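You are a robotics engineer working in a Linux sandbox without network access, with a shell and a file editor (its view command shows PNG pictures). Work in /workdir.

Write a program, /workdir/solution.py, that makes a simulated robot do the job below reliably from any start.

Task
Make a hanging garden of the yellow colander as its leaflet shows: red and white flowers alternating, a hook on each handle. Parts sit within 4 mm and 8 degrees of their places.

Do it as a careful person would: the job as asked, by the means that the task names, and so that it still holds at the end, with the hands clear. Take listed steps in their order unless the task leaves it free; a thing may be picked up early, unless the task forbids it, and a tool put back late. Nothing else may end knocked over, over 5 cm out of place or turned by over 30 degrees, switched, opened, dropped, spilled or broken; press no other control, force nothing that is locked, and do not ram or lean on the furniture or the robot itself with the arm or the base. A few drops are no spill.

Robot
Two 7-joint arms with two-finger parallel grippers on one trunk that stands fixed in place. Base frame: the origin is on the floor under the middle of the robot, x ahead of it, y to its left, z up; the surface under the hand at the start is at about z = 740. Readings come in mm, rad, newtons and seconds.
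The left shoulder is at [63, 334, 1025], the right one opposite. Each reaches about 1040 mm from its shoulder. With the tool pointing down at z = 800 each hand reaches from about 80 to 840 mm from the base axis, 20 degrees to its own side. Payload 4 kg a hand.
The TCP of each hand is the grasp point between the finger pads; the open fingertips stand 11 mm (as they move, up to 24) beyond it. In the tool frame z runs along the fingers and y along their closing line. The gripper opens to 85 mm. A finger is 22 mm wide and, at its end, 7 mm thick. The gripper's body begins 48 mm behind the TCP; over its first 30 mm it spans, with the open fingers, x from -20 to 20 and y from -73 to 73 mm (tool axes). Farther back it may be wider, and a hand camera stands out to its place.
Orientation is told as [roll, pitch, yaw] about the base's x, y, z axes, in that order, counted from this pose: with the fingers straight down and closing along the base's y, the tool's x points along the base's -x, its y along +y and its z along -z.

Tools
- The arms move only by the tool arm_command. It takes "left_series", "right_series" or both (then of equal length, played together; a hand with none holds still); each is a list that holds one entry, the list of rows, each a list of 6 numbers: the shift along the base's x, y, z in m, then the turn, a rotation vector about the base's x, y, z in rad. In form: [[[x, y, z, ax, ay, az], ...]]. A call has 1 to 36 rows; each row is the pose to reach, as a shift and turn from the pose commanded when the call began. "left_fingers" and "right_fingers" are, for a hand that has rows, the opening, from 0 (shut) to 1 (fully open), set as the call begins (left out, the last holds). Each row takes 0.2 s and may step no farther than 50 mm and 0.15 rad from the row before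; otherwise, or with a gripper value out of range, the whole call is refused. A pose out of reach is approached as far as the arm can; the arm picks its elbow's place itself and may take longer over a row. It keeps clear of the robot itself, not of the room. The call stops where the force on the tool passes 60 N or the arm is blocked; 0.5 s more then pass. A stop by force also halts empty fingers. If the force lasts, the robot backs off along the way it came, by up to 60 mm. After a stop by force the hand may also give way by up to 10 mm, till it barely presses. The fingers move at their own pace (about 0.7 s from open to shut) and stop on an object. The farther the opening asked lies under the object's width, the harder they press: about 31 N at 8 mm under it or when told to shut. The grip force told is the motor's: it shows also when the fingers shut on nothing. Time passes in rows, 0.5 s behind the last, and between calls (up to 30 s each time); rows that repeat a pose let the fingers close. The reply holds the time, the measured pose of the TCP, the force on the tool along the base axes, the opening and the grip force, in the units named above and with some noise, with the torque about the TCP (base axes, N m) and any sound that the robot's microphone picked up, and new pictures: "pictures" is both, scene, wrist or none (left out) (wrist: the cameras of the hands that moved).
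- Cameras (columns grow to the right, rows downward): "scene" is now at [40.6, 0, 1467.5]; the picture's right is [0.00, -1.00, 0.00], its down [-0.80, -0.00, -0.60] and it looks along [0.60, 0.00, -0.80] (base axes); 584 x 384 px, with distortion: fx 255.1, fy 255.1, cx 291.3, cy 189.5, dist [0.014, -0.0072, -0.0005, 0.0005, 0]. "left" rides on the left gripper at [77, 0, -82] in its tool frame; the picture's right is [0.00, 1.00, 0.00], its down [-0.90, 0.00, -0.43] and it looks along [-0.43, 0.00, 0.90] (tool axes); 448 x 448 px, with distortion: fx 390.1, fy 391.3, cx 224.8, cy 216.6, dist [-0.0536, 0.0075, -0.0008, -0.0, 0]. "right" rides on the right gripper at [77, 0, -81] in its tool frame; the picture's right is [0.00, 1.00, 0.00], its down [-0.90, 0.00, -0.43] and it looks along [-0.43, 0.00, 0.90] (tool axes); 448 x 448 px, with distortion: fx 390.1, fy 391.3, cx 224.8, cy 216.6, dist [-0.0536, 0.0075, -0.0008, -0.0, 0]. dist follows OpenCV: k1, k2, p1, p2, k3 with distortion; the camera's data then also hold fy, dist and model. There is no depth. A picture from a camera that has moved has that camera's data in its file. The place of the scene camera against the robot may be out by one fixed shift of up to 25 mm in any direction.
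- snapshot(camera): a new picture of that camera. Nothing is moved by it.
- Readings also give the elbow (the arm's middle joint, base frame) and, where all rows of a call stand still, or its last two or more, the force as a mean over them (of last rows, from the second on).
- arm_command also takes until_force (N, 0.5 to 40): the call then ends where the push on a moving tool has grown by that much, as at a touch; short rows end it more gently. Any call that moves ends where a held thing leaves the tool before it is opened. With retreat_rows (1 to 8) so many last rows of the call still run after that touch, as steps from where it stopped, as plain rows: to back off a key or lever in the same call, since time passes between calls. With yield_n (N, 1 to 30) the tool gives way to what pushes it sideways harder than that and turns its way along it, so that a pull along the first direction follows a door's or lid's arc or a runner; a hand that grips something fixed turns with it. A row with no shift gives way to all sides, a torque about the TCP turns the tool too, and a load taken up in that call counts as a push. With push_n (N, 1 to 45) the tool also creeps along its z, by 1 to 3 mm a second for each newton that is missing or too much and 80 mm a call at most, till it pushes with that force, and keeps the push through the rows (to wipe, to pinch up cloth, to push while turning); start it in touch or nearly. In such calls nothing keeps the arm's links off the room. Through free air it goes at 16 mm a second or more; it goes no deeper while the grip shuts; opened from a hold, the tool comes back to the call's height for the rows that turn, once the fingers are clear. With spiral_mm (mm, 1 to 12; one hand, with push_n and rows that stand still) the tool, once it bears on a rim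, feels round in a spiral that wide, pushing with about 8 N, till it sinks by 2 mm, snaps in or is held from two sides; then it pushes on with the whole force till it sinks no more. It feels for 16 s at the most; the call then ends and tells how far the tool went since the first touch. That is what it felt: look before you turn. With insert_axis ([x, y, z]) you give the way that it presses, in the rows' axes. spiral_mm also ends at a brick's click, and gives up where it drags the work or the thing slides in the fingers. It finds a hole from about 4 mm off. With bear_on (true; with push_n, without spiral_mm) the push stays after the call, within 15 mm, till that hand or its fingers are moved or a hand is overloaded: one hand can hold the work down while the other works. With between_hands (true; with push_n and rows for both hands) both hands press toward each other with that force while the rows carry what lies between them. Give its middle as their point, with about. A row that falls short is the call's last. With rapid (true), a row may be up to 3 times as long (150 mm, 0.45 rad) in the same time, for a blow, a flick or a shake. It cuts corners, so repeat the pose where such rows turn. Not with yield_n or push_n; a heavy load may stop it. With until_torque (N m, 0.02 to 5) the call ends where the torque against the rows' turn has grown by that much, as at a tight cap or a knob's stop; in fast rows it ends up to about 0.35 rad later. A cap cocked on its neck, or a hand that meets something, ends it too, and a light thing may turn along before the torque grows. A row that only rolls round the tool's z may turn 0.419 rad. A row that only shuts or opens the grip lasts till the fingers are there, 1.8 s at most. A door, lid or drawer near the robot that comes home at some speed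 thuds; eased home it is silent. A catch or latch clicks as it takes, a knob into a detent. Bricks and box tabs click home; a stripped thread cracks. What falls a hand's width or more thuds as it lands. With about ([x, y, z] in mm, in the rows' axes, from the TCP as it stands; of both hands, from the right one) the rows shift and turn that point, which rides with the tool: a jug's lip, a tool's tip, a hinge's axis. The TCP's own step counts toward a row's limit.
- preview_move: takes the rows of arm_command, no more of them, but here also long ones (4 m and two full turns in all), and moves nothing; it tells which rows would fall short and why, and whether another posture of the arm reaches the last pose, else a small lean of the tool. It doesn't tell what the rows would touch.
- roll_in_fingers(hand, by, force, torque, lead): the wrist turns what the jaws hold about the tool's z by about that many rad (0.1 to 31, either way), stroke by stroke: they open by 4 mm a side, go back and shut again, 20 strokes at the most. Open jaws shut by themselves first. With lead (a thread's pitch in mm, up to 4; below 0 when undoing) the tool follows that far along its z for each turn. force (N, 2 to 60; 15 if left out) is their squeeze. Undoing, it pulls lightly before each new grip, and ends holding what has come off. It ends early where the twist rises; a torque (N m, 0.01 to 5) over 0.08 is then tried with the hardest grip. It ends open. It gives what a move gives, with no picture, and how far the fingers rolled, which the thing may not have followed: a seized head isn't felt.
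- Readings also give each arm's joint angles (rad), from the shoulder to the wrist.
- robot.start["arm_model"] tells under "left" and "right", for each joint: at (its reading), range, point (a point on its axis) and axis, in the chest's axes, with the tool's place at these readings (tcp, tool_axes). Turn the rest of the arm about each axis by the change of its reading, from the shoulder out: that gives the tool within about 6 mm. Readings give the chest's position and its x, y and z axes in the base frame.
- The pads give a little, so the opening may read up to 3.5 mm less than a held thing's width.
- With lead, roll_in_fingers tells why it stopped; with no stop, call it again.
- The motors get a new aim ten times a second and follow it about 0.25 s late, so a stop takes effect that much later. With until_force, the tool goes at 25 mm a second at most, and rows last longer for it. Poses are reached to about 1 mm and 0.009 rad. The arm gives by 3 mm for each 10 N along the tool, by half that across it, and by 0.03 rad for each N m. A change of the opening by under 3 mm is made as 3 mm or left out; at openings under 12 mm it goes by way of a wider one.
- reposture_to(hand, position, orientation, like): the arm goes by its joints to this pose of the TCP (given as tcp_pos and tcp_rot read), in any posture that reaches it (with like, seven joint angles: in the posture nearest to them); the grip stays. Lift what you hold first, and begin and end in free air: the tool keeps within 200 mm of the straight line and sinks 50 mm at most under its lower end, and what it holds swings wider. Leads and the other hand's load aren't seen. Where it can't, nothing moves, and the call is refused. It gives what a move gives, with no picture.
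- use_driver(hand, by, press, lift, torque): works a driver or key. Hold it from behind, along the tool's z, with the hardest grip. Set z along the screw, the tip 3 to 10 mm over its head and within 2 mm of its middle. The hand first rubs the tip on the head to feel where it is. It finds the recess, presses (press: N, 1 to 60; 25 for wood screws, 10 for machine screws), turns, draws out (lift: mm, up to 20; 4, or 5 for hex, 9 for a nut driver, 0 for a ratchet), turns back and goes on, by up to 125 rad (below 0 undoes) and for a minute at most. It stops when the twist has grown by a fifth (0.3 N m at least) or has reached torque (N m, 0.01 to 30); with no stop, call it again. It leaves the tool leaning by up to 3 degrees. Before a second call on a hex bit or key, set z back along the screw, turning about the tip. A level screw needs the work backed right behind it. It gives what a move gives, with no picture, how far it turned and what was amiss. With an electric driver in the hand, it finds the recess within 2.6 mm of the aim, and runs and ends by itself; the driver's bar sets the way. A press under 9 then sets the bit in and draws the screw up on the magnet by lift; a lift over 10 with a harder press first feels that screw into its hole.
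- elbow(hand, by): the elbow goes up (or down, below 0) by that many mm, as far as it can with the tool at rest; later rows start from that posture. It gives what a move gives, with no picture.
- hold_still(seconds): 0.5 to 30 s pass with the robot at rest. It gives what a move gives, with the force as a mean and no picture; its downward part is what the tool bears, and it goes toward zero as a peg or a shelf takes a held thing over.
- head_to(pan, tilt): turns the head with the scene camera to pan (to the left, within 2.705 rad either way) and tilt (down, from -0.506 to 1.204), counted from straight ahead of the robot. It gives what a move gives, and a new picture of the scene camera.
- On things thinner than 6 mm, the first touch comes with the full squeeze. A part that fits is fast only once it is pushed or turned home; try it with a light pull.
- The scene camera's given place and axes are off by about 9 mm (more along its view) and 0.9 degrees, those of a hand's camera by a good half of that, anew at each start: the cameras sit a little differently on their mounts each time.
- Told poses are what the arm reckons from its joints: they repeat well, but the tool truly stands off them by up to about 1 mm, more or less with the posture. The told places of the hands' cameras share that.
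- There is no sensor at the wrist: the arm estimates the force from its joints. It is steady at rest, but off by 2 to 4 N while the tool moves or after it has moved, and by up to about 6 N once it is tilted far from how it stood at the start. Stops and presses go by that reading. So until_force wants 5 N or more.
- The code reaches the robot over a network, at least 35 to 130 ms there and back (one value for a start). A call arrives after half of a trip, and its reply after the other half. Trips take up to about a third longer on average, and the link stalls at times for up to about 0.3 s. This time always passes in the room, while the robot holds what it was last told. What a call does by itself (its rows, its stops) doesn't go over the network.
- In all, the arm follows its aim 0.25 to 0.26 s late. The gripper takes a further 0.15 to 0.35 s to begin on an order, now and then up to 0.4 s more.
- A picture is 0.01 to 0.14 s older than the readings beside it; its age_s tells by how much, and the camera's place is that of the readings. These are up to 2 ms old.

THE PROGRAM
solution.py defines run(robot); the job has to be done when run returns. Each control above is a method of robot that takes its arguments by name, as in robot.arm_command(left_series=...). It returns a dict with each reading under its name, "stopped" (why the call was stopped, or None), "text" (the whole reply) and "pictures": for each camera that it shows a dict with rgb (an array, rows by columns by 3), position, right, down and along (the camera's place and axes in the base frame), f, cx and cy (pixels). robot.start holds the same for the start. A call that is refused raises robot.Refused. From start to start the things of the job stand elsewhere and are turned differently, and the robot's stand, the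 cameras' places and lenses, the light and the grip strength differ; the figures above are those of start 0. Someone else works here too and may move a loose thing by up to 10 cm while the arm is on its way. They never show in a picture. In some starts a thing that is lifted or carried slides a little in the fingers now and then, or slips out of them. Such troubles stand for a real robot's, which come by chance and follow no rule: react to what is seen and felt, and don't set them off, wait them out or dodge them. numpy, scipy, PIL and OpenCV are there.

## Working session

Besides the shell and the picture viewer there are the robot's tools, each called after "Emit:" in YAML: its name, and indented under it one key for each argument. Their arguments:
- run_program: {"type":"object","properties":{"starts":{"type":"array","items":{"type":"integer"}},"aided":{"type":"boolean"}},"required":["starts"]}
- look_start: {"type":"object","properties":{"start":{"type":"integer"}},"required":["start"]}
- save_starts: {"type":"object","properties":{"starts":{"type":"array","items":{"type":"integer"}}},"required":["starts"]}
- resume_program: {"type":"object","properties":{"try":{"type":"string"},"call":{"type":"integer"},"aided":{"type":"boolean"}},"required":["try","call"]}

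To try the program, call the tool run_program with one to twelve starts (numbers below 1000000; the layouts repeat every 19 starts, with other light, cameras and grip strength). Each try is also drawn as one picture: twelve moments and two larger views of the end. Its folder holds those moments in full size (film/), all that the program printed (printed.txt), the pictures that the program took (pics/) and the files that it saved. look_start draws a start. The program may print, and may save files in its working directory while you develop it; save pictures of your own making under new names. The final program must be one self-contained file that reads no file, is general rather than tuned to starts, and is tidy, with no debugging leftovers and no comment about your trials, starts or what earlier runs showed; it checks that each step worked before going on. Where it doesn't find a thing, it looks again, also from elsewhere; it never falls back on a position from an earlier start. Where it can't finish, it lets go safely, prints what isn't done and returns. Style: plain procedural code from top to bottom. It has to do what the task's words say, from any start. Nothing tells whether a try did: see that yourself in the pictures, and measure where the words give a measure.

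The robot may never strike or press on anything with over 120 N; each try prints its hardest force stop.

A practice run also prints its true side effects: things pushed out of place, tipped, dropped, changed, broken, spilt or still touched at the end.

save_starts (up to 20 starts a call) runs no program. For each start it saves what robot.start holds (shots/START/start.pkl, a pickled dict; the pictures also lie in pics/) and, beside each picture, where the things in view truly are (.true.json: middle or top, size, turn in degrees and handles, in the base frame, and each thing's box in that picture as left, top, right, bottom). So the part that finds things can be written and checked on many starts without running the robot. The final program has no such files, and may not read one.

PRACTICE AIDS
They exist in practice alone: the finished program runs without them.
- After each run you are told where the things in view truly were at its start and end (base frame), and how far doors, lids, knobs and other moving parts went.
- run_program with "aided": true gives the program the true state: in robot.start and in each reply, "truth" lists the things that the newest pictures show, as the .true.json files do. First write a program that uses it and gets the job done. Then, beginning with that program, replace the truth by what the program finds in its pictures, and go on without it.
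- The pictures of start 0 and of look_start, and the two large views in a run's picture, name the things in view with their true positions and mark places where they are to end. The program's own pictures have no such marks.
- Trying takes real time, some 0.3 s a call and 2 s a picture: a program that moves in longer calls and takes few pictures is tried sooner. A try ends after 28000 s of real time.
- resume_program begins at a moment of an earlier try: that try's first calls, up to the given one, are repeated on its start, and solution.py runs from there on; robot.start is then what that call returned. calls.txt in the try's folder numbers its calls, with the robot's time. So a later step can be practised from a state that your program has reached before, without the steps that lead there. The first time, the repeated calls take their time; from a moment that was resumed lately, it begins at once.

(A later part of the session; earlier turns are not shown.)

```bash
cd /workdir; cat dev/b_camera.py dev/d_parts.py
```

```text
# ---------------------------------------------------------------- cameras

def camera_of(picture, mount):
    """A picture with its camera's place, corrected by the measured error of the mount."""
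    axes = Rotation.from_matrix(np.array([picture["right"], picture["down"], picture["along"]]).T).as_matrix()
    lens = np.array([[picture["f"], 0, picture["cx"]], [0, picture["fy"], picture["cy"]], [0, 0, 1.0]])
    return SimpleNamespace(at=picture["position"] + axes @ mount[:3], lens=lens, picture=picture,
                           axes=axes @ Rotation.from_rotvec(mount[3:]).as_matrix(),
                           dist=np.array(picture["dist"], float), rgb=picture["rgb"])


def snapshot(hand):
    return develop(rig.robot.snapshot(camera=hand)["pictures"][hand], hand)


def develop(picture, hand):
    """A hand camera's picture with its brightness, its tint against the table's grey, and its edges."""
    cam = camera_of(picture, rig.mount[hand])
    cam.hand = hand
    smooth = cv2.GaussianBlur(cam.rgb.astype(np.float32), (0, 0), 1.0) + 8
    cam.bright = smooth.mean(2)
    cam.tint = (np.log(smooth[..., [0, 2]] / smooth[..., [1]]) - rig.grey[hand]).astype(np.float32)
    dx, dy = (cv2.Sobel(np.sqrt(smooth), -1, *order) * 100 for order in ((1, 0), (0, 1)))
    on_edge = cv2.Canny(dx.astype(np.int16), dy.astype(np.int16), 110, 170, L2gradient=True) > 0
    doubled = on_edge * np.minimum(np.hypot(dx, dy).max(2) / 300, 1) * np.exp(1j * np.angle(((dx + 1j * dy) ** 2).sum(2)))
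    cam.edges = np.dstack([doubled.real, doubled.imag]).astype(np.float32)
    return cam


def project(cam, points):
    local = (np.asarray(points, float) - cam.at) @ cam.axes
    x, y = np.moveaxis(np.clip(local[..., :2] / np.maximum(local[..., 2:], 1.0), -1.6, 1.6), -1, 0)
    k1, k2, p1, p2, k3 = cam.dist
    r2 = x * x + y * y
    gain = 1 + r2 * (k1 + r2 * (k2 + r2 * k3))
    bent = np.stack([x * gain + 2 * p1 * x * y + p2 * (r2 + 2 * x * x),
                     y * gain + 2 * p2 * x * y + p1 * (r2 + 2 * y * y)], -1)
    return bent * np.diag(cam.lens)[:2] + cam.lens[:2, 2]


def unproject(cam, pixels, height):
    """Where the rays of pixels reach a height."""
    flat = cv2.undistortPoints(np.asarray(pixels, float).reshape(-1, 1, 2), cam.lens, cam.dist).reshape(-1, 2)
    rays = np.c_[flat, np.ones(len(flat))] @ cam.axes.T
    return cam.at + rays * ((height - cam.at[2]) / np.minimum(rays[:, 2], -0.05))[:, None]


def sample(image, pixels):
    count = pixels.size // 2
    grid = np.resize(pixels.astype(np.float32), (count // 1024 + 1, 1024, 2))
    values = cv2.remap(image.astype(np.float32), grid, None, cv2.INTER_LINEAR, borderMode=cv2.BORDER_CONSTANT)
    return values.reshape(grid.size // 2, -1)[:count].reshape(pixels.shape[:-1] + image.shape[2:])


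def blobs(mask, least=1):
    """Masks of the connected parts of a mask, the largest first."""
    count, labels, stats, _ = cv2.connectedComponentsWithStats(mask.astype(np.uint8))
    order = sorted(range(1, count), key=lambda i: -stats[i, 4])
    return [labels == i for i in order if stats[i, 4] >= least]


def middle_of(mask):
    return np.argwhere(mask).mean(0)[::-1]


def ring(radius, height, centre=(0.0, 0.0), count=24):
    angles = np.arange(count) * 2 * np.pi / count
    return np.c_[centre[0] + radius * np.cos(angles), centre[1] + radius * np.sin(angles), np.full(count, height)]


def lines(corners, count=12):
    return np.array([np.linspace(a, b, count + 2)[1:-1] for a, b in zip(corners, corners[1:])])


def lattice(*ranges):
    return np.stack(np.meshgrid(*ranges, indexing="ij"), -1).reshape(-1, len(ranges))


def posed(curves, places, turns):
    """Copies of some curves at several places, each turned by its rotation vector."""
    turned = curves.reshape(-1, 3) @ Rotation.from_rotvec(turns).as_matrix().transpose(0, 2, 1)
    return (turned + places[:, None]).reshape((-1,) + curves.shape)


def agreement(cam, curves, slack):
    """For each set of curves, the share that runs along edges of the picture, give or take some mm."""
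    pixels = project(cam, curves)
    blur = max(0.8, slack * cam.lens[0, 0] / np.linalg.norm(curves.reshape(-1, 3).mean(0) - cam.at))
    field = cv2.GaussianBlur(cam.edges, (0, 0), blur) * blur * 2.3
    field /= np.maximum(1, np.linalg.norm(field, axis=2, keepdims=True))
    dx, dy = np.moveaxis(np.gradient(pixels, axis=-2), -1, 0)
    seen = sample(field, pixels)
    return ((seen[..., 0] * (dy * dy - dx * dx) - seen[..., 1] * 2 * dx * dy) / (dx * dx + dy * dy + 1e-9)).mean((-1, -2))


def mark_wires(cam, behind=None):
    """Mark what differs from a picture of the background, or else from its own surroundings."""
    behind = cv2.medianBlur(cam.rgb, 23) if behind is None else behind.rgb
    change = np.log((cv2.GaussianBlur(cam.rgb, (0, 0), 0.8) + 30.0) / (cv2.GaussianBlur(behind, (0, 0), 0.8) + 30.0))
    cam.wires = np.clip(np.linalg.norm(change - np.median(change, (0, 1)), axis=2) / 0.19 - 0.3, 0, 1).astype(np.float32)
    return cam


def wire_agreement(cam, curves, slack):
    """For each set of curves, how well they follow a marked wire that is free on both its sides."""
    scale = cam.lens[0, 0] / np.linalg.norm(curves.reshape(-1, 3).mean(0) - cam.at)
    field, pixels = cv2.GaussianBlur(cam.wires, (0, 0), max(slack, 0.7) * scale), project(cam, curves)
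    across = np.gradient(pixels, axis=-2)[..., ::-1] * (1, -1)
    across *= (3.4 + slack) * scale / (np.linalg.norm(across, axis=-1, keepdims=True) + 1e-9)
    return (sample(field, pixels) - (sample(field, pixels + across) + sample(field, pixels - across)) / 2).mean((-1, -2))


def fit_edges(cams, curves_at, start, steps, slack, measure=agreement):
    """Search ever finer grids of parameters for the curves that lie best on the pictures' edges."""
    best, offsets = np.array(start, float), lattice(*[np.arange(-2, 3)] * len(start)) * steps
    while True:
        scores = np.mean([measure(cam, curves_at(best + offsets), max(slack, 0.45)) for cam in cams], 0)
        best = best + offsets[scores.argmax()]
        if slack < 0.15:
            return best, scores.max()
        offsets, slack = offsets * 0.55, slack * 0.55


def fit_pose(cam, curves, place, axes, pivot, freedoms, slack, measure=agreement):
    """Fit a thing's pose by steps along some freedoms, each a shift and a turn about a pivot."""
    def poses_at(steps):
        motion = steps @ np.array(freedoms)
        turns = Rotation.from_rotvec(motion[:, 3:])
        return pivot + turns.apply(place - pivot) + motion[:, :3], (turns * Rotation.from_matrix(axes)).as_rotvec()

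    steps, score = fit_edges([cam], lambda p: posed(curves, *poses_at(p)), np.zeros(len(freedoms)), 1, slack, measure)
    places, turns = poses_at(steps[None])
    return places[0], Rotation.from_rotvec(turns[0]).as_matrix(), score


def shift(vector):
    return np.append(vector, np.zeros(3))


def twist(vector):
    return np.append(np.zeros(3), vector)

# ---------------------------------------------------------------- the parts, and finding them

def rectangle(half_length, half_width, height, middle=0.0):
    return lines(np.array([(middle + x * half_length, y * half_width, height)
                           for x, y in ((1, 1), (-1, 1), (-1, -1), (1, -1), (1, 1))]), 24)


def thrice(points):
    return np.array([points @ turn(k * 2 * np.pi / 3).T for k in range(3)])


# Seen from above, a part has an outline of edges and a face of its tint, maybe beside darker spots.
# It is gripped at the height "grip" with the fingertips no lower than "low"; "jaws" are its width,
# the opening to come with and the opening to ask for. Its foot ends "seat" over the table.
HOLES = np.array([77.5 * level(np.pi / 6 + k * np.pi / 3) for k in range(6)])
FLOWER = dict(radius=25, height=96, period=2 * np.pi / 3, least=0.4, outline=thrice(ring(12.1, 87, (11.7, 0), 42)[np.r_[-12:12]]),
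              face=thrice(ring(6, 90, (12, 0), 8)).reshape(-1, 3), grip=70, low=55, jaws=(46, 64, 44), seat=94,
              profile=[(13, 0), (19.5, 46), (23.5, 52), (23.5, 70), (20, 96)])
NEEDED = {"pad": 1, "disc": 1, "cup": 1, "pot": 6, "red": 3, "white": 3, "stopper": 1, "block": 1}
PARTS = {kind: SimpleNamespace(**{"period": 0.0, "dark": None, "fallen": None, "profile": None, "part": kind, **fields}) for kind, fields in {
    "pad": dict(radius=27, height=20, outline=np.array([ring(27, 20)]), least=0.45, face=ring(17, 20),
                tint=(-0.61, -0.10), spread=(0.3, 0.22), grip=13, low=5, jaws=(54, 72, 41), seat=32,
                profile=[(27, 0), (27, 20)]),
    "disc": dict(radius=115, height=22, period=np.pi / 3, least=0.4,
                 outline=np.array([ring(114.7, 6.5), ring(26, 22), ring(20.7, 22)] + [ring(24.5, 6.5, hole) for hole in HOLES]),
                 face=np.vstack([ring(42, 6.5, count=12), ring(108, 6.5, count=12)]), tint=(0.25, -0.24),
                 spread=(0.13, 0.13), grip=18, low=9, jaws=(52, 72, 44), seat=124),
    "cup": dict(radius=25, height=80, outline=np.array([ring(25, 80), ring(15.8, 80)]), least=0.52, face=ring(20.3, 80),
                dark=ring(9, 80, count=8), tint=(0.03, -0.08), spread=(0.1, 0.14), grip=73, low=63, jaws=(50, 68, 41), seat=84,
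                profile=[(19.5, 0), (19.5, 62), (25, 63), (25, 80)]),
    "pot": dict(radius=28, height=54, outline=np.array([ring(28.2, 54), ring(23.7, 54)]), least=0.45, face=ring(25, 54),
                tint=(0.5, -0.18), spread=(0.17, 0.14), grip=51, low=41, jaws=(55, 72, 46), seat=90,
                profile=[(17, 0), (23.5, 40), (28, 40), (28, 54)]),
    "red": dict(FLOWER, tint=(1.15, 0.26), spread=(0.45, 0.3)),
    "white": dict(FLOWER, tint=(-0.03, 0.04), spread=(0.14, 0.16), dark=thrice(ring(2, 74, (-20, 0), 3)).reshape(-1, 3)),
    "stopper": dict(radius=24, height=33, outline=np.array([ring(23.3, 11), ring(7.8, 33)]), least=0.38, face=ring(15, 11),
                    tint=(-0.47, 0.42), spread=(0.3, 0.22), grip=25, low=14, jaws=(16, 40, 8), seat=155,
                    profile=[(15, 0), (23.3, 9), (23.3, 11), (8, 12), (8, 33)]),
    "block": dict(radius=67, height=57, period=np.pi, least=0.38, face=lattice(np.linspace(-55, 55, 8), [-11, 11], [24]),
                  outline=np.vstack([rectangle(65, 18, 24), rectangle(13, 2.7, 24, 32.5)[::2], rectangle(13, 2.7, 24, -32.5)[::2]]),
                  tint=(0.3, -0.3), spread=(0.19, 0.25)),
}.items()}


def flanks(*corners):
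    """Both flanks of a round part between pairs of (radius, height) corners."""
    return np.array([lines(np.array([(0, side * r, z) for r, z in pair]), 24)[0] for pair in corners for side in (1, -1)])


def arch(radius, height):
    return ring(radius, height, count=48)[None, 12:36]


def body_of(kind):
    """Points all over a round part that stands at the origin."""
    profile = np.array(PARTS[kind].profile, float)
    return np.vstack([ring(r, z, count=16) for r, z in np.vstack([*lines(profile, 3), profile])])


def add_fallen(name, kind, tilt, held, outline, face, dark, least):
    """Enter a way in which a part comes to rest after a fall: tilted toward x, with its height "held" over the origin."""
    axes = Rotation.from_rotvec([0, tilt, 0]).as_matrix()
    foot = -np.array([held * np.sin(tilt), 0, (body_of(kind) @ axes.T)[:, 2].min()])
    body, outline, face, dark = (None if points is None else points @ axes.T + foot for points in (body_of(kind), outline, face, dark))
    grip = foot[2] + held * np.cos(tilt)
    PARTS[name] = SimpleNamespace(**dict(
        vars(PARTS[kind]), fallen=SimpleNamespace(tilt=tilt, body=body), period=2 * np.pi, height=body[:, 2].max(),
        outline=outline, face=face, dark=dark, least=least, grip=grip, low=max(grip - 13, 3)))


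add_fallen("lying cup", "cup", 1.48, 70,
           np.vstack([flanks([(19.5, 2), (19.5, 60)], [(25, 63), (25, 80)]), arch(19, 0), arch(25, 80)]),
           lattice([-12], [-9, 0, 9], np.linspace(8, 72, 6)), lattice([0], [-30, 30], [10, 30, 50]), 0.47)
add_fallen("lying pot", "pot", 1.32, 44,
           np.vstack([flanks([(17, 0), (23.5, 38)], [(28, 41), (28, 54)]), arch(17, 0), arch(28, 54)]),
           lattice([-10], [-10, 0, 10], np.linspace(8, 48, 6)), None, 0.42)
add_fallen("upturned pot", "pot", np.pi, 47, np.array([ring(17, 0), ring(28, 40)]),
           np.vstack([ring(11, 0, count=12), ring(23, 40, count=12)]), None, 0.5)
add_fallen("lying stopper", "stopper", 2.27, 10, np.array([ring(23.3, 9), ring(15, 0)]), ring(10, 0), None, 0.38)
PARTS["lying stopper"].jaws = (47, 64, 38)
BLOOMS = [ring(9.5, 0, (87, side * 11), 36)[:, [2, 1, 0]] - (7, 0, 0) for side in (1, -1)]
for colour in ("red", "white"):
    add_fallen("lying " + colour, colour, 1.38, 48,
               np.vstack([flanks([(13, 2), (19.5, 44)]), arch(13, 0), [BLOOMS[0][np.r_[-5:19]], BLOOMS[1][np.r_[-18:6]]]]),
               lattice([-8], [-14, -11, -8, 8, 11, 14], [84, 87, 90]), lattice([-12], [-9, 0, 9], [55, 65]), 0.3)
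    PARTS["lying " + colour].jaws = (45, 64, 41)


def coloured(cam, kind):
    return (np.abs(cam.tint - PARTS[kind].tint) < PARTS[kind].spread).all(2)


def leafy(cam):
    return (cam.tint[..., 0] < -0.2) & (cam.tint[..., 1] < -0.3)


def standing(curves, poses, foot):
    """Curves at poses given as x, y and, where it matters, yaw."""
    return posed(curves, np.c_[poses[:, :2], np.full(len(poses), foot)], poses[:, 2:].sum(1)[:, None] * UP)


def find_things(kind, cam, foot):
    """Things of a kind that rest at a height, picked by the tint of their face and fitted by their edges."""
    shape, mask = PARTS[kind], coloured(cam, kind)
    if kind.endswith("white"):
        reach = np.ones((int(26000 / (cam.at[2] - foot - 60)) | 1, 1))
        mask &= cv2.dilate(cv2.dilate(cv2.erode(leafy(cam).astype(np.uint8), None), reach), reach.T) > 0
    cell = 6.0 if shape.radius > 50 else 3.0
    spots = unproject(cam, np.vstack([np.argwhere(mask)[::5, ::-1], [[224, 224]]]), foot + shape.face[0, 2])[:, :2]
    spots = np.unique(np.round(spots[np.linalg.norm(spots - cam.at[:2], axis=1) < 900] / cell), axis=0) * cell
    poses = np.vstack([np.c_[spots - (turn(yaw) @ shape.face[0])[:2], np.full(len(spots), yaw)]
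                       for yaw in np.arange(0, shape.period + 0.01, 0.8 / cell)])[:, :3 if shape.period else 2]

    def mean_at(image, points):
        return sample(image, project(cam, standing(points, poses, foot))).mean(1) if len(poses) else np.zeros(0)

    poses = poses[mean_at(mask, shape.face[1::5]) > 0.5]
    poses = poses[mean_at(mask, shape.face) > 0.7]
    if shape.dark is not None:
        poses = poses[mean_at(cam.bright, shape.face) > 1.3 * mean_at(cam.bright, shape.dark)]
    if kind in ("lying red", "lying white"):
        poses = poses[mean_at(leafy(cam), shape.dark) > 0.3]
    found = []
    scores = agreement(cam, standing(shape.outline, poses, foot), cell / 2) if len(poses) else []
    while len(poses) and scores.max() > 0.45 * shape.least:
        near = np.linalg.norm(poses[:, :2] - poses[scores.argmax(), :2], axis=1) < 1.5 * shape.radius
        starts = poses[near][np.argsort(-scores[near])[:12 if shape.fallen else 1:2]]
        pose, score = max((fit_edges([cam], lambda p: standing(shape.outline, p, foot), start,
                                     [cell / 2, cell / 2, 0.3 / cell][:len(start)], cell / 3) for start in starts),
                          key=lambda fit: fit[1])
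        known = any(old.kind == kind and apart(old.at, pose) < 6 for old in job.loose)
        if score > shape.least * (0.7 if known else 1):
            found.append(SimpleNamespace(kind=kind, at=np.array([*pose[:2], foot]), yaw=pose[2:].sum(), score=score))
        poses, scores = poses[~near], scores[~near]
    return found


def leaflet_points(across, heights):
    """Points on the leaflet's sloping board, from the middle of its foot."""
    return np.stack(np.broadcast_arrays(0.56 * np.asarray(heights), across, heights), -1)


def find_leaflet(cam):
    """Points all over the leaflet's stand, or None if it is not in the picture."""
    corners = leaflet_points([-211, -211, 0, 211, 211, 0, -211], [0, 266, 266, 266, 0, 0, 0])
    curves = np.vstack([lines(corners), lines(leaflet_points(0, [10, 240]))]
                       + [lines(leaflet_points([-202, 0, 202], height)) for height in (85, 163, 240)])
    poses = lattice(np.arange(640, 900, 8), np.arange(-400, 500, 12), np.arange(-0.3, 0.31, 0.05))
    scores = agreement(cam, standing(curves[:, ::2], poses, rig.table), 4)
    pose, score = max((fit_edges([cam], lambda p: standing(curves, p, rig.table), start, [3, 5, 0.02], 2.5)
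                       for start in poses[np.argsort(-scores)[:60:4]]), key=lambda fit: fit[1])
    if score < 0.3:
        return None
    board = leaflet_points(*lattice(np.linspace(-212, 212, 31), np.linspace(0, 266, 23)).T)
    sides = lattice(np.linspace(0, 196, 15), [-212, 212], np.linspace(0, 266, 20))
    return standing(np.vstack([board, sides[sides[:, 0] >= 0.56 * sides[:, 2]]]), pose[None], rig.table)[0]
```

```bash
cd /workdir; cat dev/g_hooks.py
```

```text
# ---------------------------------------------------------------- hooks: where they are, and how to hold them

def half_hook(radius):
    """A curve round one loop and down to the middle of the hook."""
    arc = np.array([(radius * np.cos(angle), 0, radius * np.sin(angle)) for angle in np.linspace(-0.1, np.pi + 0.73, 21)])
    return np.vstack([arc, arc[-1] + np.outer(np.arange(1, 6) / 5, (7.45, 0, -8.33))])


def hook_grip(heading, lean, width, aside, depth):
    """A hook's pose in the tool's frame, given the hand's attitude in the hook's frame."""
    return SimpleNamespace(foot=np.array([aside, 0, fingertip(width) - depth]), axes=tool_axes(heading, lean).T,
                           width=width, lean=lean)


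# A hook's frame lies at the centre of the loop that is held, with x toward that loop's tip and z away from the
# other loop. It is hung with the back of the loop pinched, which leaves the eye free. Where it stands too far
# off for that, or lies flat, the fingers span the loop instead, and the other hand takes it over.
HOOK = np.array([half_hook(10), -half_hook(10) - 30 * UP])
HOOK_TOP = np.array([half_hook(radius) for radius in (10, 8, 12)])
HOOK_EDGES = np.array([end * (half_hook(radius) + 15 * UP) for radius in (8, 12) for end in (1, -1)])
OTHER_END = np.diag([-1.0, 1.0, -1.0])
PINCHES = [hook_grip(np.arccos(side), side * lean, 4, side * 15.5, 4) for side in (1, -1) for lean in np.arange(-1.4, 0.61, 0.1)]
SPANS = [hook_grip(side * np.pi / 2, lean, 24, 0, depth) for side in (1, -1)
         for lean, depth in ((1.3, 7), (np.pi / 2, 2.3), (-np.pi / 2, 2.3))]
LEANS = np.arange(-2.1, 2.11, 0.1)
PARTS["hook"] = SimpleNamespace(part="hook", radius=40, jaws=(24, 42, 15), fallen=SimpleNamespace(body=HOOK.reshape(-1, 3)))


def holding(grip, loop, axes):
    """The pose of a hand that has a hook in a grip, when the hook has a given pose."""
    tool = axes @ grip.axes.T
    return (loop - tool @ grip.foot, *attitude_of(tool))


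def backed(pose, distance):
    """A hand's pose drawn back along its fingers."""
    return (pose[0] - distance * tool_axes(*pose[1:])[:, 2], *pose[1:])


def merit_of(hand, pose, points, lift, opening=22):
    return best_attitude(hand, lambda h, t: pose[0], [pose[1:]], points, opening, lift)[0]


def on_handle(side, outside=0.0, above=0.0):
    """The pose of an upright hook whose loop is centred on a handle's bar, or stands off from there."""
    out = job.yaw + side * np.pi
    return job.at + (136.6 + outside) * level(out) + (126 + above) * UP, turn(out + np.pi)


def hanging_merits(hand, grips, side):
    points, (bar, axes) = obstacles(), on_handle(side)
    points = points[(points[:, 2] > bar[2] + 14) | (np.linalg.norm((points - bar)[:, :2], axis=1) > 70)]
    return np.array([merit_of(hand, holding(grip, bar, axes), points, 45)
                     if grip.width < 10 and reaches(hand, *holding(grip, *on_handle(side, 22, 60))) else -np.inf for grip in grips])


def plan_hook(hooks, side):
    """The hook, hand and grip that suit both the hook's place and the handle, or at least its place."""
    plans, points = [], obstacles(job.block)
    for hand in SHOULDER:
        for grip, hanging in zip(PINCHES + SPANS, hanging_merits(hand, PINCHES + SPANS, side)):
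            for hook in hooks:
                pos, heading, lean = pose = holding(grip, hook.at, hook.axes)
                lowest = pos[2] - fingertip(grip.width) * np.cos(lean) - 11 * abs(np.sin(lean))
                if abs((hook.axes @ grip.axes[1])[2]) < 0.1 and lowest > hook.floor:
                    merit = merit_of(hand, pose, points, 35, grip.width + 18)
                    plans += [(merit + max(hanging, -5) - 5 * abs(lean), hook, hand, grip)] * int(merit > 0)
    if not plans:
        raise RuntimeError("no hook was found within reach")
    return max(plans, key=lambda plan: plan[0])[1:]


def top_agreement(cam, curves, slack):
    """How well a picture shows a hook's top, both as a marked wire and by its two edges."""
    return (wire_agreement(cam, curves[:, :1], slack) + agreement(cam, curves[:, 1:], 0.7 * slack)) / 2


def hooks_in_block(cam, block):
    """The hooks that a picture from the side shows in the block's slots, upright or tipped over."""
    hooks, tips = [], np.arange(-1.2, 1.21, 0.1)
    outline = standing(PARTS["block"].outline, np.array([(*block.at[:2], block.yaw)]), rig.table)[0]
    for pivot in block.at + 15 * UP + np.outer([32.5, -32.5], level(block.yaw)):
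        turns = Rotation.from_euler("ZY", lattice([block.yaw, block.yaw + np.pi], tips))
        curves = posed(HOOK_TOP + 30 * UP, np.tile(pivot, (len(turns), 1)), turns.as_rotvec())
        best, fits = top_agreement(cam, curves, 2.0).reshape(2, -1).argmax(1), []
        for axes in turns.as_matrix().reshape(2, -1, 3, 3)[[0, 1, 0, 1], [*best, len(tips) // 2, len(tips) // 2]]:
            along = level(bearing(axes[:, 0]))
            fits.append(fit_pose(cam, HOOK_TOP, pivot + 30 * axes[:, 2], axes, pivot,
                                 [shift(0.3 * along), twist(0.02 * along), twist(0.03 * axes[:, 1])], 0.8, top_agreement))
        place, axes, score = max(fits, key=lambda fit: fit[2] + 0.1 * fit[1][2, 2])
        heading, tip, _ = Rotation.from_matrix(axes).as_euler("ZYX")
        log('  slot', (place - pivot) @ turn(heading), tip, [f[2] for f in fits], true('hook', pivot + 30 * UP))  #DEV
        if score > 0.21 + 0.1 * abs(tip):
            axes = Rotation.from_euler("ZY", [block.yaw + np.pi * (np.cos(heading - block.yaw) < 0), tip]).as_matrix()
            loop = place - axes[:, 1] * ((place - pivot) @ axes[:, 1])
            hooks.append(SimpleNamespace(at=loop, axes=axes, floor=rig.table + 27, marks=outline - loop))
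    return hooks


def read_block(leans):
    """Look at the block from the side, at the best of some leans, and return the hooks in it."""
    for least in (0.38, 0.3, 0.22, 0.15):
        look_for("block", job.block.at if job.block else job.at)
        if not loose("block"):
            break
        block = job.block = loose("block")[0]
        target, points, choices = block.at + 35 * UP, obstacles(), []
        for hand, lean in [(hand, lean) for hand in SHOULDER for lean in leans]:
            heading = outward(hand, target) + wrap(block.yaw + np.pi / 2 - outward(hand, target), np.pi)
            pos = target - tool_axes(heading, lean) @ (CAMERA_AT + CAMERA_ALONG * 230)
            choices.append((merit_of(hand, (pos, heading, lean), points, 100, 85) + 20 * lean, hand, heading, lean))
        _, hand, heading, lean = max(choices)
        cam = mark_wires(view(hand, target, 230, heading - outward(hand, target), lean))
        place, axes, score = fit_pose(cam, PARTS["block"].outline, block.at, turn(block.yaw), block.at,
                                      [shift((2, 0, 0)), shift((0, 2, 0)), twist(0.02 * UP)], 1.8)
        log('  block', hand, lean, place - block.at, score)  #DEV
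        if score > least:
            block.at, block.yaw = place, bearing(axes[:, 0])
            return hooks_in_block(cam, block)
        forget(block)
    return []


def hook_lying(cam):
    """What looks most like a hook flat on the table, as its middle, its axes and a score."""
    pixels = np.argwhere(cam.edges.any(2) & ~silhouettes(cam, [job.leaflet, colander_surface()]))[:, ::-1]
    spots = np.unique(np.round(unproject(cam, np.vstack([pixels, [[224, 224]]]), rig.table + 2) / 3), axis=0) * (3, 3, 0) + (rig.table + 2) * UP
    spots = np.vstack([spots[(np.abs(spots[:, 0] - 600) < 360) & (spots[:, 1] > rig.wall + 15) & (spots[:, 1] < job.at[1] + 420)], job.at])
    turns = Rotation.from_euler("ZX", lattice(np.arange(0, np.pi, 0.17), [np.pi / 2, -np.pi / 2])).as_matrix()
    starts = [spots[agreement(cam, spots[:, None, None] + (HOOK[:, ::2] + 15 * UP) @ axes.T, 1.5).argmax()] for axes in turns]
    return max((fit_pose(cam, HOOK_EDGES, start, axes, start, [shift((1, 0, 0)), shift((0, 1, 0)), twist(0.04 * UP)], 1.0)
                for start, axes in zip(starts, turns)), key=lambda fit: fit[2])


def find_hooks():
    """The hooks in the block, or else one that has fallen on the table, once for each of its loops."""
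    hooks = read_block((1.3, 1.15, 1.0, 0.8)) or read_block((0.9, 0.75))
    around = [("right", *(job.at + 200 * level(angle))[:2], 0, LOOK_DOWN) for angle in AROUND[::9]]
    for stop in sorted(around + SURVEY + CORNERS, key=lambda stop: apart(stop[1:], job.lost_at)):
        if hooks:
            break
        middle, axes, score = hook_lying(survey(*stop))
        log('  flat hook', middle, score, true('hook', middle))  #DEV
        if score > 0.25:
            middle, axes, score = hook_lying(view(stop[0], middle, 380))
            log('  closer', middle, score, true('hook', middle))  #DEV
        hooks = [SimpleNamespace(at=middle + 15 * end[:, 2], axes=end, floor=rig.table - 2, marks=(HOOK_EDGES - 15 * UP) @ end.T)
                 for end in (axes, axes @ OTHER_END) if score > 0.4]
    return hooks


def grip_hook(hand, grip):
    """Shut the fingers on a hook. If they have it, it becomes the load."""
    width = set_fingers(hand, max(grip.width - 9, 0))
    log('  hook grip', width)  #DEV
    if not 0.8 * grip.width - 1.2 < width < grip.width + 3:
        set_fingers(hand, grip.width + 18)
        return False
    job.load = SimpleNamespace(kind="hook", hand=hand, foot=grip.foot, axes=grip.axes, width=width)
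    return True


def take_hook(hook, hand, grip):
    """Grip a hook where it stands or lies, and lift it."""
    goal, heading, lean = holding(grip, hook.at, hook.axes)
    if cross(hand, goal, heading, lean) or move_exactly(hand, within_reach(hand, goal + 50 * UP, heading, lean), heading, lean):
        return
    place, _, score = fit_pose(snapshot(hand), hook.marks, hook.at, np.eye(3), hook.at,
                               [shift((1, 0, 0)), shift((0, 1, 0)), twist(0.01 * UP)], 1.0)
    log('  close', place - hook.at, score)  #DEV
    if score < 0.22:
        return
    goal = goal + place - hook.at
    set_fingers(hand, grip.width + 18)
    if not move(hand, goal + 25 * UP, heading, lean, until_force=8):
        move_exactly(hand, goal + 25 * UP, heading, lean)
        move(hand, goal, heading, lean, step=5, until_force=8)
        log('  lift', tool_frame(hand)[0] - goal, rig.reading["stopped"])  #DEV
        if tool_frame(hand)[0][2] < goal[2] + 3:
            grip_hook(hand, grip)
    move(hand, goal + 35 * UP, step=8)


# ---------------------------------------------------------------- hooks: from hand to hand, and onto a handle

def hook_held():
    if job.load and rig.reading[job.load.hand + "_opening"] < job.load.width - 2:
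        log('  LOST hook')  #DEV
        job.load, job.lost_at = None, tool_frame(job.load.hand)[0]
    return job.load is not None


def meeting_places():
    """Points above the table, beside the colander."""
    places = lattice([-220, 220, -150, 150], [480, 400], [340, 270])[:, [1, 0, 2]] + (0, job.at[1], rig.table)
    return places[(places[:, 1] > -340) & (places[:, 1] < 420)]


def plan_showing():
    """Poses in which one hand holds the hook flat to the other's camera, if it can be with no garden behind it."""
    load, points = job.load, obstacles()
    hand, side = load.hand, np.sign(SHOULDER[load.hand][1])
    views = [(loop, side * facing) for facing in (np.pi / 2, 1.2, 1.95, 0.8) for loop in meeting_places()]
    for loop, facing in sorted(views, key=lambda view: apart(view[0] + 300 * level(view[1]), job.at) < 260):
        looking = loop - 15 * UP - tool_axes(facing, 1.45) @ (CAMERA_AT + CAMERA_ALONG * 170), facing, 1.45
        if all(merit_of(OTHER[hand], backed(looking, back), points, 0, 85) > 15 for back in (90, 0)):
            choices = [(axes[2, 2] - 0.2 * abs(lean - 0.2) - 0.2 * abs(wrap(heading + 0.8 * side)), holding(load, loop, axes))
                       for heading in facing + AROUND[::9] for lean in LEANS for axes in [tool_axes(heading, lean) @ load.axes]
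                       if abs(axes[:, 1] @ level(facing)) > 0.98 and abs(axes[2, 2]) > 0.7]
            for _, showing in sorted(choices, key=lambda choice: -choice[0]):
                if merit_of(hand, showing, points, 75) > 15:
                    return showing, looking
    raise RuntimeError("the hook cannot be shown to the other hand")


def measure_hook():
    """Show the hook to the other hand's camera, and measure how it sits in the fingers."""
    load, ((pos, *attitude), looking) = job.load, plan_showing()
    hand, other = load.hand, OTHER[load.hand]
    log('  showing', pos, attitude, looking)  #DEV
    if cross(hand, pos + 75 * UP, *attitude, 15, 70) or move(hand, pos + 75 * UP, *attitude) or not hook_held():
        return
    rig.out.add(other)
    set_fingers(other, 85)
    if not (swing(other, *backed(looking, 90)) or move(other, *looking, settle=3)):
        behind = snapshot(other)
        move(hand, pos, *attitude, step=20, settle=3)
        cam, (pos, tool) = mark_wires(snapshot(other), behind), tool_frame(hand)
        loop, axes = pos + tool @ load.foot, tool @ load.axes
        fits = [fit_pose(cam, HOOK, loop, axes @ turn(flip), loop - 15 * axes[:, 2],
                         [shift(2.5 * axes[:, 0]), shift(2.5 * axes[:, 2]), twist(0.08 * axes[:, 1])], 2.0, wire_agreement)
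                for flip in (0, np.pi)]
        place, turned, score = max(fits, key=lambda fit: fit[2])
        log('  shown', (place - loop) @ axes, np.degrees(Rotation.from_matrix(axes.T @ turned).as_rotvec()), [f[2] for f in fits], true('hook', loop - 15 * axes[:, 2] - 27 * UP))  #DEV
        if score > 0.25:
            load.foot, load.axes = (place - pos) @ tool, tool.T @ turned
    back_off(other, 90)


def plan_meeting(side):
    """The grip in which the other hand takes over the hook by its free loop, and the poses of both hands."""
    load, taker, points = job.load, OTHER[job.load.hand], obstacles()
    giver = np.vstack([lattice(np.linspace(x0, x1, 5), np.linspace(-y, y, 7), np.linspace(z0, z1, 7))
                       for x0, x1, y, z0, z1 in hand_boxes(load.width)])
    giver = ((giver - load.foot) @ load.axes + 30 * UP) @ OTHER_END
    rooms = np.array([gap_to_hand(giver @ grip.axes.T + grip.foot, 22) for grip in PINCHES])
    merits = np.maximum(hanging_merits(taker, PINCHES, side), 0) + np.minimum(rooms, 14) - [5 * abs(grip.lean) for grip in PINCHES]
    upright = [axes for axes in (tool_axes(heading, lean) @ load.axes for heading in AROUND for lean in LEANS) if abs(axes[2, 1]) < 0.055]
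    for grip in [PINCHES[k] for k in np.argsort(-merits) if rooms[k] > 6]:
        def ease(axes):
            """High where each hand comes from its own side, not from below, and with its camera up."""
            tools = {load.hand: axes @ load.axes.T, taker: axes @ OTHER_END @ grip.axes.T}
            return (tools["right"][1, 2] - tools["left"][1, 2] - 2 * max(tools["right"][2, 2], tools["left"][2, 2], -0.2)
                    + 0.1 * (tools["right"][2, 0] + tools["left"][2, 0]))

        for axes, loop in [(axes, loop) for axes in sorted(upright, key=ease)[:-25:-1] if ease(axes) > 0.1 for loop in meeting_places()]:
            poses = {load.hand: holding(load, loop, axes), taker: holding(grip, loop - 30 * axes[:, 2], axes @ OTHER_END)}
            if all(merit_of(hand, backed(pose, back), points, 0) > 19 for hand, pose in poses.items() for back in (70, 0)):
                log('hand over', ease(axes), grip.lean, grip.foot, poses['left'], poses['right'])  #DEV
                return grip, poses
    raise RuntimeError("the hook cannot be passed to the other hand")


def hand_over(side):
    giver, taker, width = job.load.hand, OTHER[job.load.hand], job.load.width
    grip, poses = plan_meeting(side)
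    park(taker)
    set_fingers(taker, 22)
    if swing(giver, *poses[giver]) or move_exactly(giver, *poses[giver]) or not hook_held():
        return
    rig.out.add(taker)
    if not (swing(taker, *backed(poses[taker], 70)) or move_exactly(taker, *backed(poses[taker], 25), step=15)):
        move(taker, *poses[taker], step=6, until_force=8)
        log('  met', tool_frame(taker)[0] - poses[taker][0], tool_frame(giver)[0] - poses[giver][0], rig.reading["stopped"])  #DEV
        if np.linalg.norm(tool_frame(taker)[0] - poses[taker][0]) < 3 and grip_hook(taker, grip):
            log('  both', rig.reading["left_contact_force"], rig.reading["right_contact_force"])  #DEV
            set_fingers(giver, width + 18)
    back_off(OTHER[job.load.hand], 70)


def find_handle(cam, side):
    """Shift the colander's place so that a handle lies where a picture shows it. False if it shows none."""
    curves = np.vstack([handle_edges()[:6], RIM[::4] @ turn(-np.pi / 4).T]) @ turn(side * np.pi).T
    place, _, score = fit_pose(cam, curves, job.at, turn(job.yaw), job.at, [shift((1.5, 0, 0)), shift((0, 1.5, 0))], 1.2)
    log('  handle', place - job.at, score, true('colander', place))  #DEV
    job.at = place if score > 0.35 else job.at
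    return score > 0.35


def look_at_handle(side):
    """Carry the hook to where the hand's camera sees a handle past the fingers. False if it is not seen there."""
    load = job.load
    high, *attitude = holding(load, *on_handle(side, 0, 125))
    sight, along = on_handle(side)[0] - high - tool_axes(*attitude) @ CAMERA_AT, tool_axes(*attitude) @ CAMERA_ALONG
    pos = within_reach(load.hand, high + (sight - along * sight[2] / min(along[2], -0.6)) * (1, 1, 0), *attitude)
    stopped = cross(load.hand, pos, *attitude, 15, 70) or move(load.hand, pos, *attitude, settle=3)
    return not stopped and find_handle(snapshot(load.hand), side)


def hang(side):
    """Carry the hook to a handle, thread its loop over the bar and let go. False if it did not get there."""
    load, hand = job.load, job.load.hand
    if not look_at_handle(side) and hook_held():
        refind_colander(OTHER[hand])
        look_at_handle(side)
    if not hook_held():
        return False
    for above in (125, 60, 45):
        pos, *attitude = holding(load, *on_handle(side, 22, above))
        if move(hand, within_reach(hand, pos, *attitude), *attitude, step=20):
            return False
    find_handle(snapshot(hand), side)
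    way = [(22, 28), (13.2, 17.8), (3.9, 7.3), (np.clip(16.5 - abs(load.foot[0]), 0.5, 3), -1)]
    move_exactly(hand, *holding(load, *on_handle(side, *way[0])), step=8)
    for k, offset in enumerate(way[1:]):
        if (move(hand, *holding(load, *on_handle(side, *offset)), step=4, until_force=6) and k < 2) or not hook_held():
            log('  BLOCKED', k, rig.reading[hand + "_contact_force"])  #DEV
            for offset in way[k::-1] + [(22, 45)]:
                move(hand, *holding(load, *on_handle(side, *offset)), step=6)
            return False
        log('  in', rig.reading["stopped"], rig.reading[hand + "_contact_force"])  #DEV
    job.load = None
    return True


def hook_on_handle(cam, side):
    """How far from the middle of a handle a picture shows a hook, or None if it shows none."""
    find_handle(mark_wires(cam), side)
    loop, axes = on_handle(side, 0, -4.25)
    place, _, score = fit_pose(cam, HOOK[:1], loop, axes, loop, [shift(3 * axes[:, 1]), twist(0.05 * UP)], 1.5, wire_agreement)
    log('  hung', (place - loop) @ axes, score, true('hook', loop - 42 * UP))  #DEV
    return apart(place, loop) if score > 0.22 else None


def hook_hangs(side):
    """Whether a look from above, from one side or another, shows a hook on a handle."""
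    bar = on_handle(side)[0]
    hand = min(SHOULDER, key=lambda hand: apart(SHOULDER[hand], bar))
    return any(hook_on_handle(view(hand, bar, 260, spin), side) is not None for spin in (0.0, 1.0, -1.0))


def leave_hook(side, grip):
    """Let go of a hung hook and look at it, sliding it to the handle's middle if need be. False if it is not there."""
    for _ in range(3):
        set_fingers(grip.hand, 18)
        move(grip.hand, *holding(grip, *on_handle(side, 1, 45)), step=10)
        set_fingers(grip.hand, 85)
        off = hook_on_handle(snapshot(grip.hand), side)
        if off is None or off < 2.2:
            break
        set_fingers(grip.hand, 2 * off + 18)
        move(grip.hand, *holding(grip, *on_handle(side, 1, -2)), step=8, until_force=6)
        set_fingers(grip.hand, 0)
    return off is not None or hook_hangs(side)


def hang_hook(side):
    """Bring a hook to one handle, passing it from hand to hand where one grip does not serve all the way."""
    job.lost_at = on_handle(side)[0]
    for _ in range(12):
        if not hook_held():
            for hand in SHOULDER:
                if rig.reading[hand + "_opening"] < 60:
                    set_fingers(hand, 85)
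            plan = plan_hook(find_hooks(), side)
            log('hook', side, plan[1], plan[2].lean, plan[2].foot, rig.reading["time_s"])  #DEV
            take_hook(*plan)
            if not job.load:
                job.failures.append((plan[1], *holding(plan[2], plan[0].at, plan[0].axes)))
        if hook_held():
            measure_hook()
        if hook_held():
            grip = job.load
            if hanging_merits(grip.hand, [grip], side)[0] < 3:
                hand_over(side)
            elif hang(side) and leave_hook(side, grip):
                job.hung.append(side)
                return
    raise RuntimeError("a hook could not be hung")
```

```bash
cd /workdir; cat dev/rec.py; cat exp/e8.py; cat tst.py tst2.py; cat mkres2.py; cat exp/body.py; sed -n 1,40p dev/c_colander.py
```

```text
# ---- development recorder
import pickle as _pk, traceback as _tb, copy as _cp
_LOG=[]
def _fmt(v):
    if isinstance(v,(float,np.floating)): return '%.2f'%v
    if isinstance(v,np.ndarray): return '['+' '.join('%.1f'%x for x in v.ravel())+']'
    if isinstance(v,(list,tuple)): return '('+', '.join(_fmt(x) for x in v)+')'
    if isinstance(v,SimpleNamespace): return _fmt([(k,x) for k,x in vars(v).items()])
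    return str(v)
def log(*a): _LOG.append('%d '%(len(REC.log)-1)+' '.join(_fmt(x) for x in a))
_NAMES={'pad':'drain pad','disc':'cork','cup':'watering cup','pot':'little clay pot','stopper':'stopper','red':'red fl','white':'white fl','hook':'steel hook','colander':'colander'}
def true(kind,foot,fresh=False):
    T=[r['truth'] for n,k,r in REC.log if r.get('truth')]
    if not T: return ''
    T=[t for t in T[-1] if _NAMES[kind] in t['name']]
    if not T: return 'T none'
    t=min(T,key=lambda t:np.linalg.norm(np.array(t['centre'])-foot-[0,0,t['size'][2]/2]))
    if fresh: return 'C%s tilt %d'%(_fmt(np.array(t['centre'])-foot-PARTS[kind].height/2*UP),t['tilt'])
    return 'T%s yaw %.0f tilt %d'%(_fmt(np.array([*t['centre'][:2],t['foot_top_z'][0]])-foot),t['yaw'],t['tilt'])
class _Rec:
    def __init__(s,robot):
        s._r=robot; s.start=robot.start; s.Refused=robot.Refused; s.log=[('start',{},robot.start)]; s.states={}
    def __getattr__(s,n):
        f=getattr(s._r,n)
        def g(**k):
            r=f(**k); s.log.append((n,k,r))
            if r.get('stopped') and not k.get('until_force'): log('STOP',n,r['stopped'])
            if n=='snapshot': s.states[len(s.log)-1]=_cp.deepcopy(({a:b for a,b in vars(job).items() if a not in('leaflet','clutter')},{a:b for a,b in vars(rig).items() if a not in ('robot','reading')}))
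            return r
        return g
_run=run
def run(robot):
    global REC
    REC=_Rec(robot)
    try: _run(REC)
    except Exception: print(_tb.format_exc()[-700:])
    finally:
        _pk.dump(REC.log,open('log.pkl','wb')); open('log.txt','w').write('\n'.join(_LOG)+'\n')
        _pk.dump((REC.states,vars(job)),open('states.pkl','wb'))


# ---------------------------------------------------------------- the job

def inspect():
    """Look the garden over, and put right what is no longer in its place."""
    cam = refind_colander("right")
    for kind, hole in [step for step in job.done if step[0] in ("red", "white", "stopper")]:
        thing = check_seat(kind, hole, cam)
        if thing is None or thing.error > 2:
            job.done.remove((kind, hole))
            put_in(kind, hole, view_seat(kind, hole, "right"))
    for side in (0, 1):
        if not hook_hangs(side):
            job.hung.remove(side)
            hang_hook(side)


def build_garden():
    measure_colander()
    take_stock()
    holes = sorted(range(6), key=lambda hole: -apart(seat_of("pot", hole), SHOULDER["right"]))
    for kind in ("pad", "disc", "cup"):
        put_in(kind)
    for hole in holes:
        put_in("pot", hole)
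    for hole in holes:
        put_in(("red", "white")[hole % 2], hole)
    put_in("stopper")


def run(robot):
    rig.robot, rig.reading, rig.out = robot, robot.start, {"left", "right"}
    rig.table, rig.wall = 740.0, -520.0
    rig.ranges = {hand: np.array(robot.start["arm_model"][hand]["range"]) for hand in SHOULDER}
    rig.mount = {hand: np.zeros(6) for hand in SHOULDER}
    rig.grey = {hand: np.zeros(2) for hand in SHOULDER}
    job.loose, job.done, job.hung, job.failures = [], [], [], []
    job.skew, job.load, job.block = 0.0, None, None
    try:
        build_garden()
    except (RuntimeError, robot.Refused) as trouble:
        print("Stopped:", trouble)
        if job.load:
            with suppress(RuntimeError, robot.Refused):
                lay_down(np.clip(tool_pose(job.load.hand)[2], 0.0, 0.9))
    park("left")
    park("right")
    placed = [kind for kind, _ in job.done] + ["hook"] * len(job.hung)
    missing = ["%d %s" % (count - placed.count(kind), kind) for kind, count in dict(NEEDED, block=0, hook=2).items()
               if placed.count(kind) < count]
    print("Not in place: " + ", ".join(missing) if missing else "The hanging garden is finished.")


_set_in=set_in
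_seen=set()
def set_in(heading,hole):
    load=job.load; key=(load.kind,hole)
    rng=np.random.default_rng(int(abs(job.yaw)*1e5)+len(_seen)*77+int(rig.reading['time_s']))
    p={'pad':0.6,'disc':0,'cup':0.6,'pot':0.3,'red':0.45,'white':0.45,'stopper':1}[load.kind]
    if key in _seen or rng.random()>p:
        _seen.add(key); return _set_in(heading,hole)
    _seen.add(key)
    lean=tool_pose(load.hand)[2]; shape=PARTS[load.kind]
    goal=job.at+np.sqrt(rng.random())*90*level(rng.random()*7)+150*UP
    cross(load.hand,goal,outward(load.hand,goal),lean,shape.radius,-(tool_axes(0,lean)@load.foot)[2])
    log('DROP',load.kind,goal-job.at)
    job.load=None; set_fingers(load.hand,85)
    return False
from fall import *
import sys,time
N={'pad':'drain pad','cup':'watering cup','pot':'little clay pot','stopper':'stopper','red':'red fl','white':'white fl'}
def cases(pats):
    out=[]
    for d in sorted(sum([glob.glob('runs/'+p) for p in pats],[])):
        ev=[(int(l.split()[0]),l.split()[2]) for l in open(d+'/log.txt') if ' stray ' in l]
        if not ev: continue
        L,S,J=run_of(d); last=None
        for i,part in ev:
            ii=[k for k in sorted(S) if k<=i][-5:]; st=S[i][0]
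            T={tuple(t['centre']):t for k in ii for t in L[k][2].get('truth') or [] if N[part] in t['name']}.values()
            vars(job).update(st)
            T=[t for t in T if apart(t['centre'],job.at)<130 and all(np.linalg.norm(np.array(t['centre'])-seat_of(k,h)-PARTS[k].height/2*UP)>6 for k,h in job.done if k==part)]
            c=np.array(T[0]['centre']) if T else None
            if c is not None and last is not None and np.linalg.norm(c-last)<4: continue
            last=c
            out.append(SimpleNamespace(d=d[5:],i=i,part=part,c=c,tilt=T and T[0]['tilt'],job=dict(J,**st),rig=S[i][1],P=[L[k][2]['pictures'] for k in ii]))
    return out
def enter(c):
    vars(job).update(c.job); vars(rig).update(c.rig); return [develop(p,h) for P in c.P for h,p in P.items()]
if __name__=='__main__':
    C=cases(sys.argv[1:]); pickle.dump(C,open('strays.pkl','wb'))
    for k,c in enumerate(C): print(k,c.d,c.i,c.part,None if c.c is None else (c.c-c.job['at']).round(),c.tilt)
from tst import *
C=pickle.load(open('strays.pkl','rb')); rows=[]; VERB.append(1)
show=[int(x) for x in sys.argv[1].split(',')] if sys.argv[1]!='-' else []
for k in ([int(x) for x in sys.argv[2].split(',')] if sys.argv[2:] else show or range(len(C))):
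    c=C[k]; cams=[mark_colours(x,c.part) for x in enter(c)]
    print(k,c.part,None if c.c is None else (c.c-job.at).round(),c.tilt,end='')
    log=None
    import ld; out=[]; ld.log=lambda *a:out.append(a)
    s=fit_stray(c.part,cams); a=out[0]
    print(' fit',a[2].round(),'tilt %.0f dir %.0f score %.0f new %.2f'%a[3:7],'ERR',None if c.c is None else (a[2]+job.at-c.c).round())
    if k in show:
        ims=[]
        for x in cams:
            im=big(x); im[x.marks==1]=im[x.marks==1]//2+(127,0,0)
            if s: draw(im,x,np.maximum(s.body,(-1e9,-1e9,s.floor)))
            ims.append(cv2.resize(im[20:400,34:414],(280,280),interpolation=cv2.INTER_AREA))
        rows.append(np.hstack(ims))
if rows: cv2.imwrite('v/a.png',np.vstack(rows))
# builds exp/e7.py: resume from snapshots given as run:call ; body in exp/body.py
import sys,glob,pickle,base64,zlib
from fall import *
ST={}
for a in sys.argv[1:]:
    d,i=a.split(':'); i=int(i); L,S,J=run_of('runs/'+d)
    j,r=S[i]; j=dict(j,leaflet=J['leaflet'].astype(np.float32),clutter=J['clutter'])
    reading_at(L,i); ST[rig.reading['time_s']]=(j,r)
b=base64.b64encode(zlib.compress(pickle.dumps(ST))).decode()
open('exp/e7.py','w').write('''
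def run(robot):
    import pickle,base64,zlib
    ST=pickle.loads(zlib.decompress(base64.b64decode("%s")))
    rig.reading=robot.hold_still(seconds=0.5)
    J,R=ST[min(ST,key=lambda t:abs(t-rig.reading["time_s"]))]
    vars(job).update(J); vars(rig).update(R)
    rig.robot=robot
    body()
    park("left"); park("right")
'''%b+open('exp/body.py').read())
print(sorted(ST))

def body():
    job.failures=[]
    for held,shut,wid in ((48,41,45),(48,41,45),(44,40,44),(48,41,45),(48,41,45)):
        add_fallen("lying white", "white", 1.38, held, [(13, 0), (19.5, 46), (23.5, 52), (23.5, 70), (20, 96)],
               np.vstack([flanks([(13, 2), (19.5, 44)]), arch(13, 0), [BLOOMS[0][np.r_[-5:19]], BLOOMS[1][np.r_[-18:6]]]]),
               lattice([-8], [-14, -11, -8, 8, 11, 14], [84, 87, 90]), lattice([-12], [-9, 0, 9], [55, 65]), 0.3)
        PARTS["lying white"].jaws=(wid,64,shut)
        job.loose=[t for t in job.loose if t.kind=='block']
        look_for("white",np.array([450,-134,740.]))
        thing=loose("white")[0]; plan=plan_take(thing); log('TRY',held,shut,thing.kind,plan)
        if pick(thing,plan):
            h=plan.hand; pos=tool_frame(h)[0]
            move(h,pos+60*UP); snapshot(h); log('lifted',true('white',pos))
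            move(h,within_reach(h,pos+120*UP,plan.heading,plan.put_lean),lean=plan.put_lean); snapshot(h); log('turned',true('white',pos),rig.reading[h+'_opening'],rig.reading[h+'_gripper_force'])
            lay_down(plan.lean)
    put_in("white",1)

# ---------------------------------------------------------------- the colander, and the hand cameras' mounts

RIM = np.vstack([ring(121.2, 130.8, count=96), ring(118.1, 129.3, count=96)]).reshape(8, 24, 3)


def drain_holes():
    """The holes of the colander, with x along its handles and z from the table."""
    half = [(72.2, 6.5, 51.4), (75.3, 17.6, 55.7), (81.8, 6.4, 60.5), (81.7, 23.9, 63.8), (88.3, 12.7, 68.8),
            (89.9, 23.9, 74.0), (95.3, 6.4, 77.8), (97.3, 17.6, 83.5), (101.6, 6.5, 89.3)]
    cluster = np.array([(89.2, 0.0, 68.8)] + [(x, side * y, z) for x, y, z in half for side in (1, -1)])
    bottom = ([np.zeros(3)] + [12.8 * level(k * np.pi / 3) for k in range(6)]
              + [25.3 * level(0.2596 + k * np.pi / 6) for k in range(12)])
    return np.vstack([np.array(bottom) + 29.6 * UP] + [cluster @ turn(0.1526 + k * np.pi / 3).T for k in range(6)])


def dark_dots(cam):
    bright = cv2.GaussianBlur(cam.rgb[..., :2].astype(np.float32).mean(2), (0, 0), 0.8)
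    around = cv2.morphologyEx(bright, cv2.MORPH_CLOSE, cv2.getStructuringElement(cv2.MORPH_ELLIPSE, (19, 19)))
    depth = (around - bright) / np.maximum(around, 50)
    count, labels, stats, _ = cv2.connectedComponentsWithStats(((depth > 0.18) & (around > 70)).astype(np.uint8))
    dots = [i for i in range(1, count) if 4 <= stats[i, 4] <= 220 and max(stats[i, 2:4]) <= 18
            and stats[i, 4] > 0.45 * stats[i, 2] * stats[i, 3]]
    return np.array(ndimage.center_of_mass(np.clip(depth - 0.12, 0, 0.25), labels, dots)).reshape(-1, 2)[:, ::-1]


def vote_for_colander(cam, dots, holes, heights):
    """The place and yaw at which most drain holes fall on dark dots."""
    best, cell = (0, None), 2.5
    for foot in rig.table + np.array(heights):
        seen = np.array([unproject(cam, dots, foot + z)[:, :2] for z in holes[:, 2]])
        for yaw in np.arange(0, np.pi / 3, 0.03):
            origins = (seen - (holes @ turn(yaw).T)[:, None, :2]).reshape(-1, 2)
            corner = np.median(seen[0], axis=0) - 40 * cell
            cells = np.clip((origins - corner) // cell, -4, 83).astype(int) + 4
            votes = np.bincount(cells @ [88, 1], minlength=88 * 88).reshape(88, 88)[1:-1, 1:-1]
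            votes = cv2.GaussianBlur(votes.astype(np.float32), (0, 0), 0.8)
            if votes.max() > best[0]:
                peak = corner + (np.array(np.unravel_index(votes.argmax(), votes.shape)) - 2.5) * cell
                best = (votes.max(), np.array([*peak, foot, 0.0, 0.0, yaw]))
```

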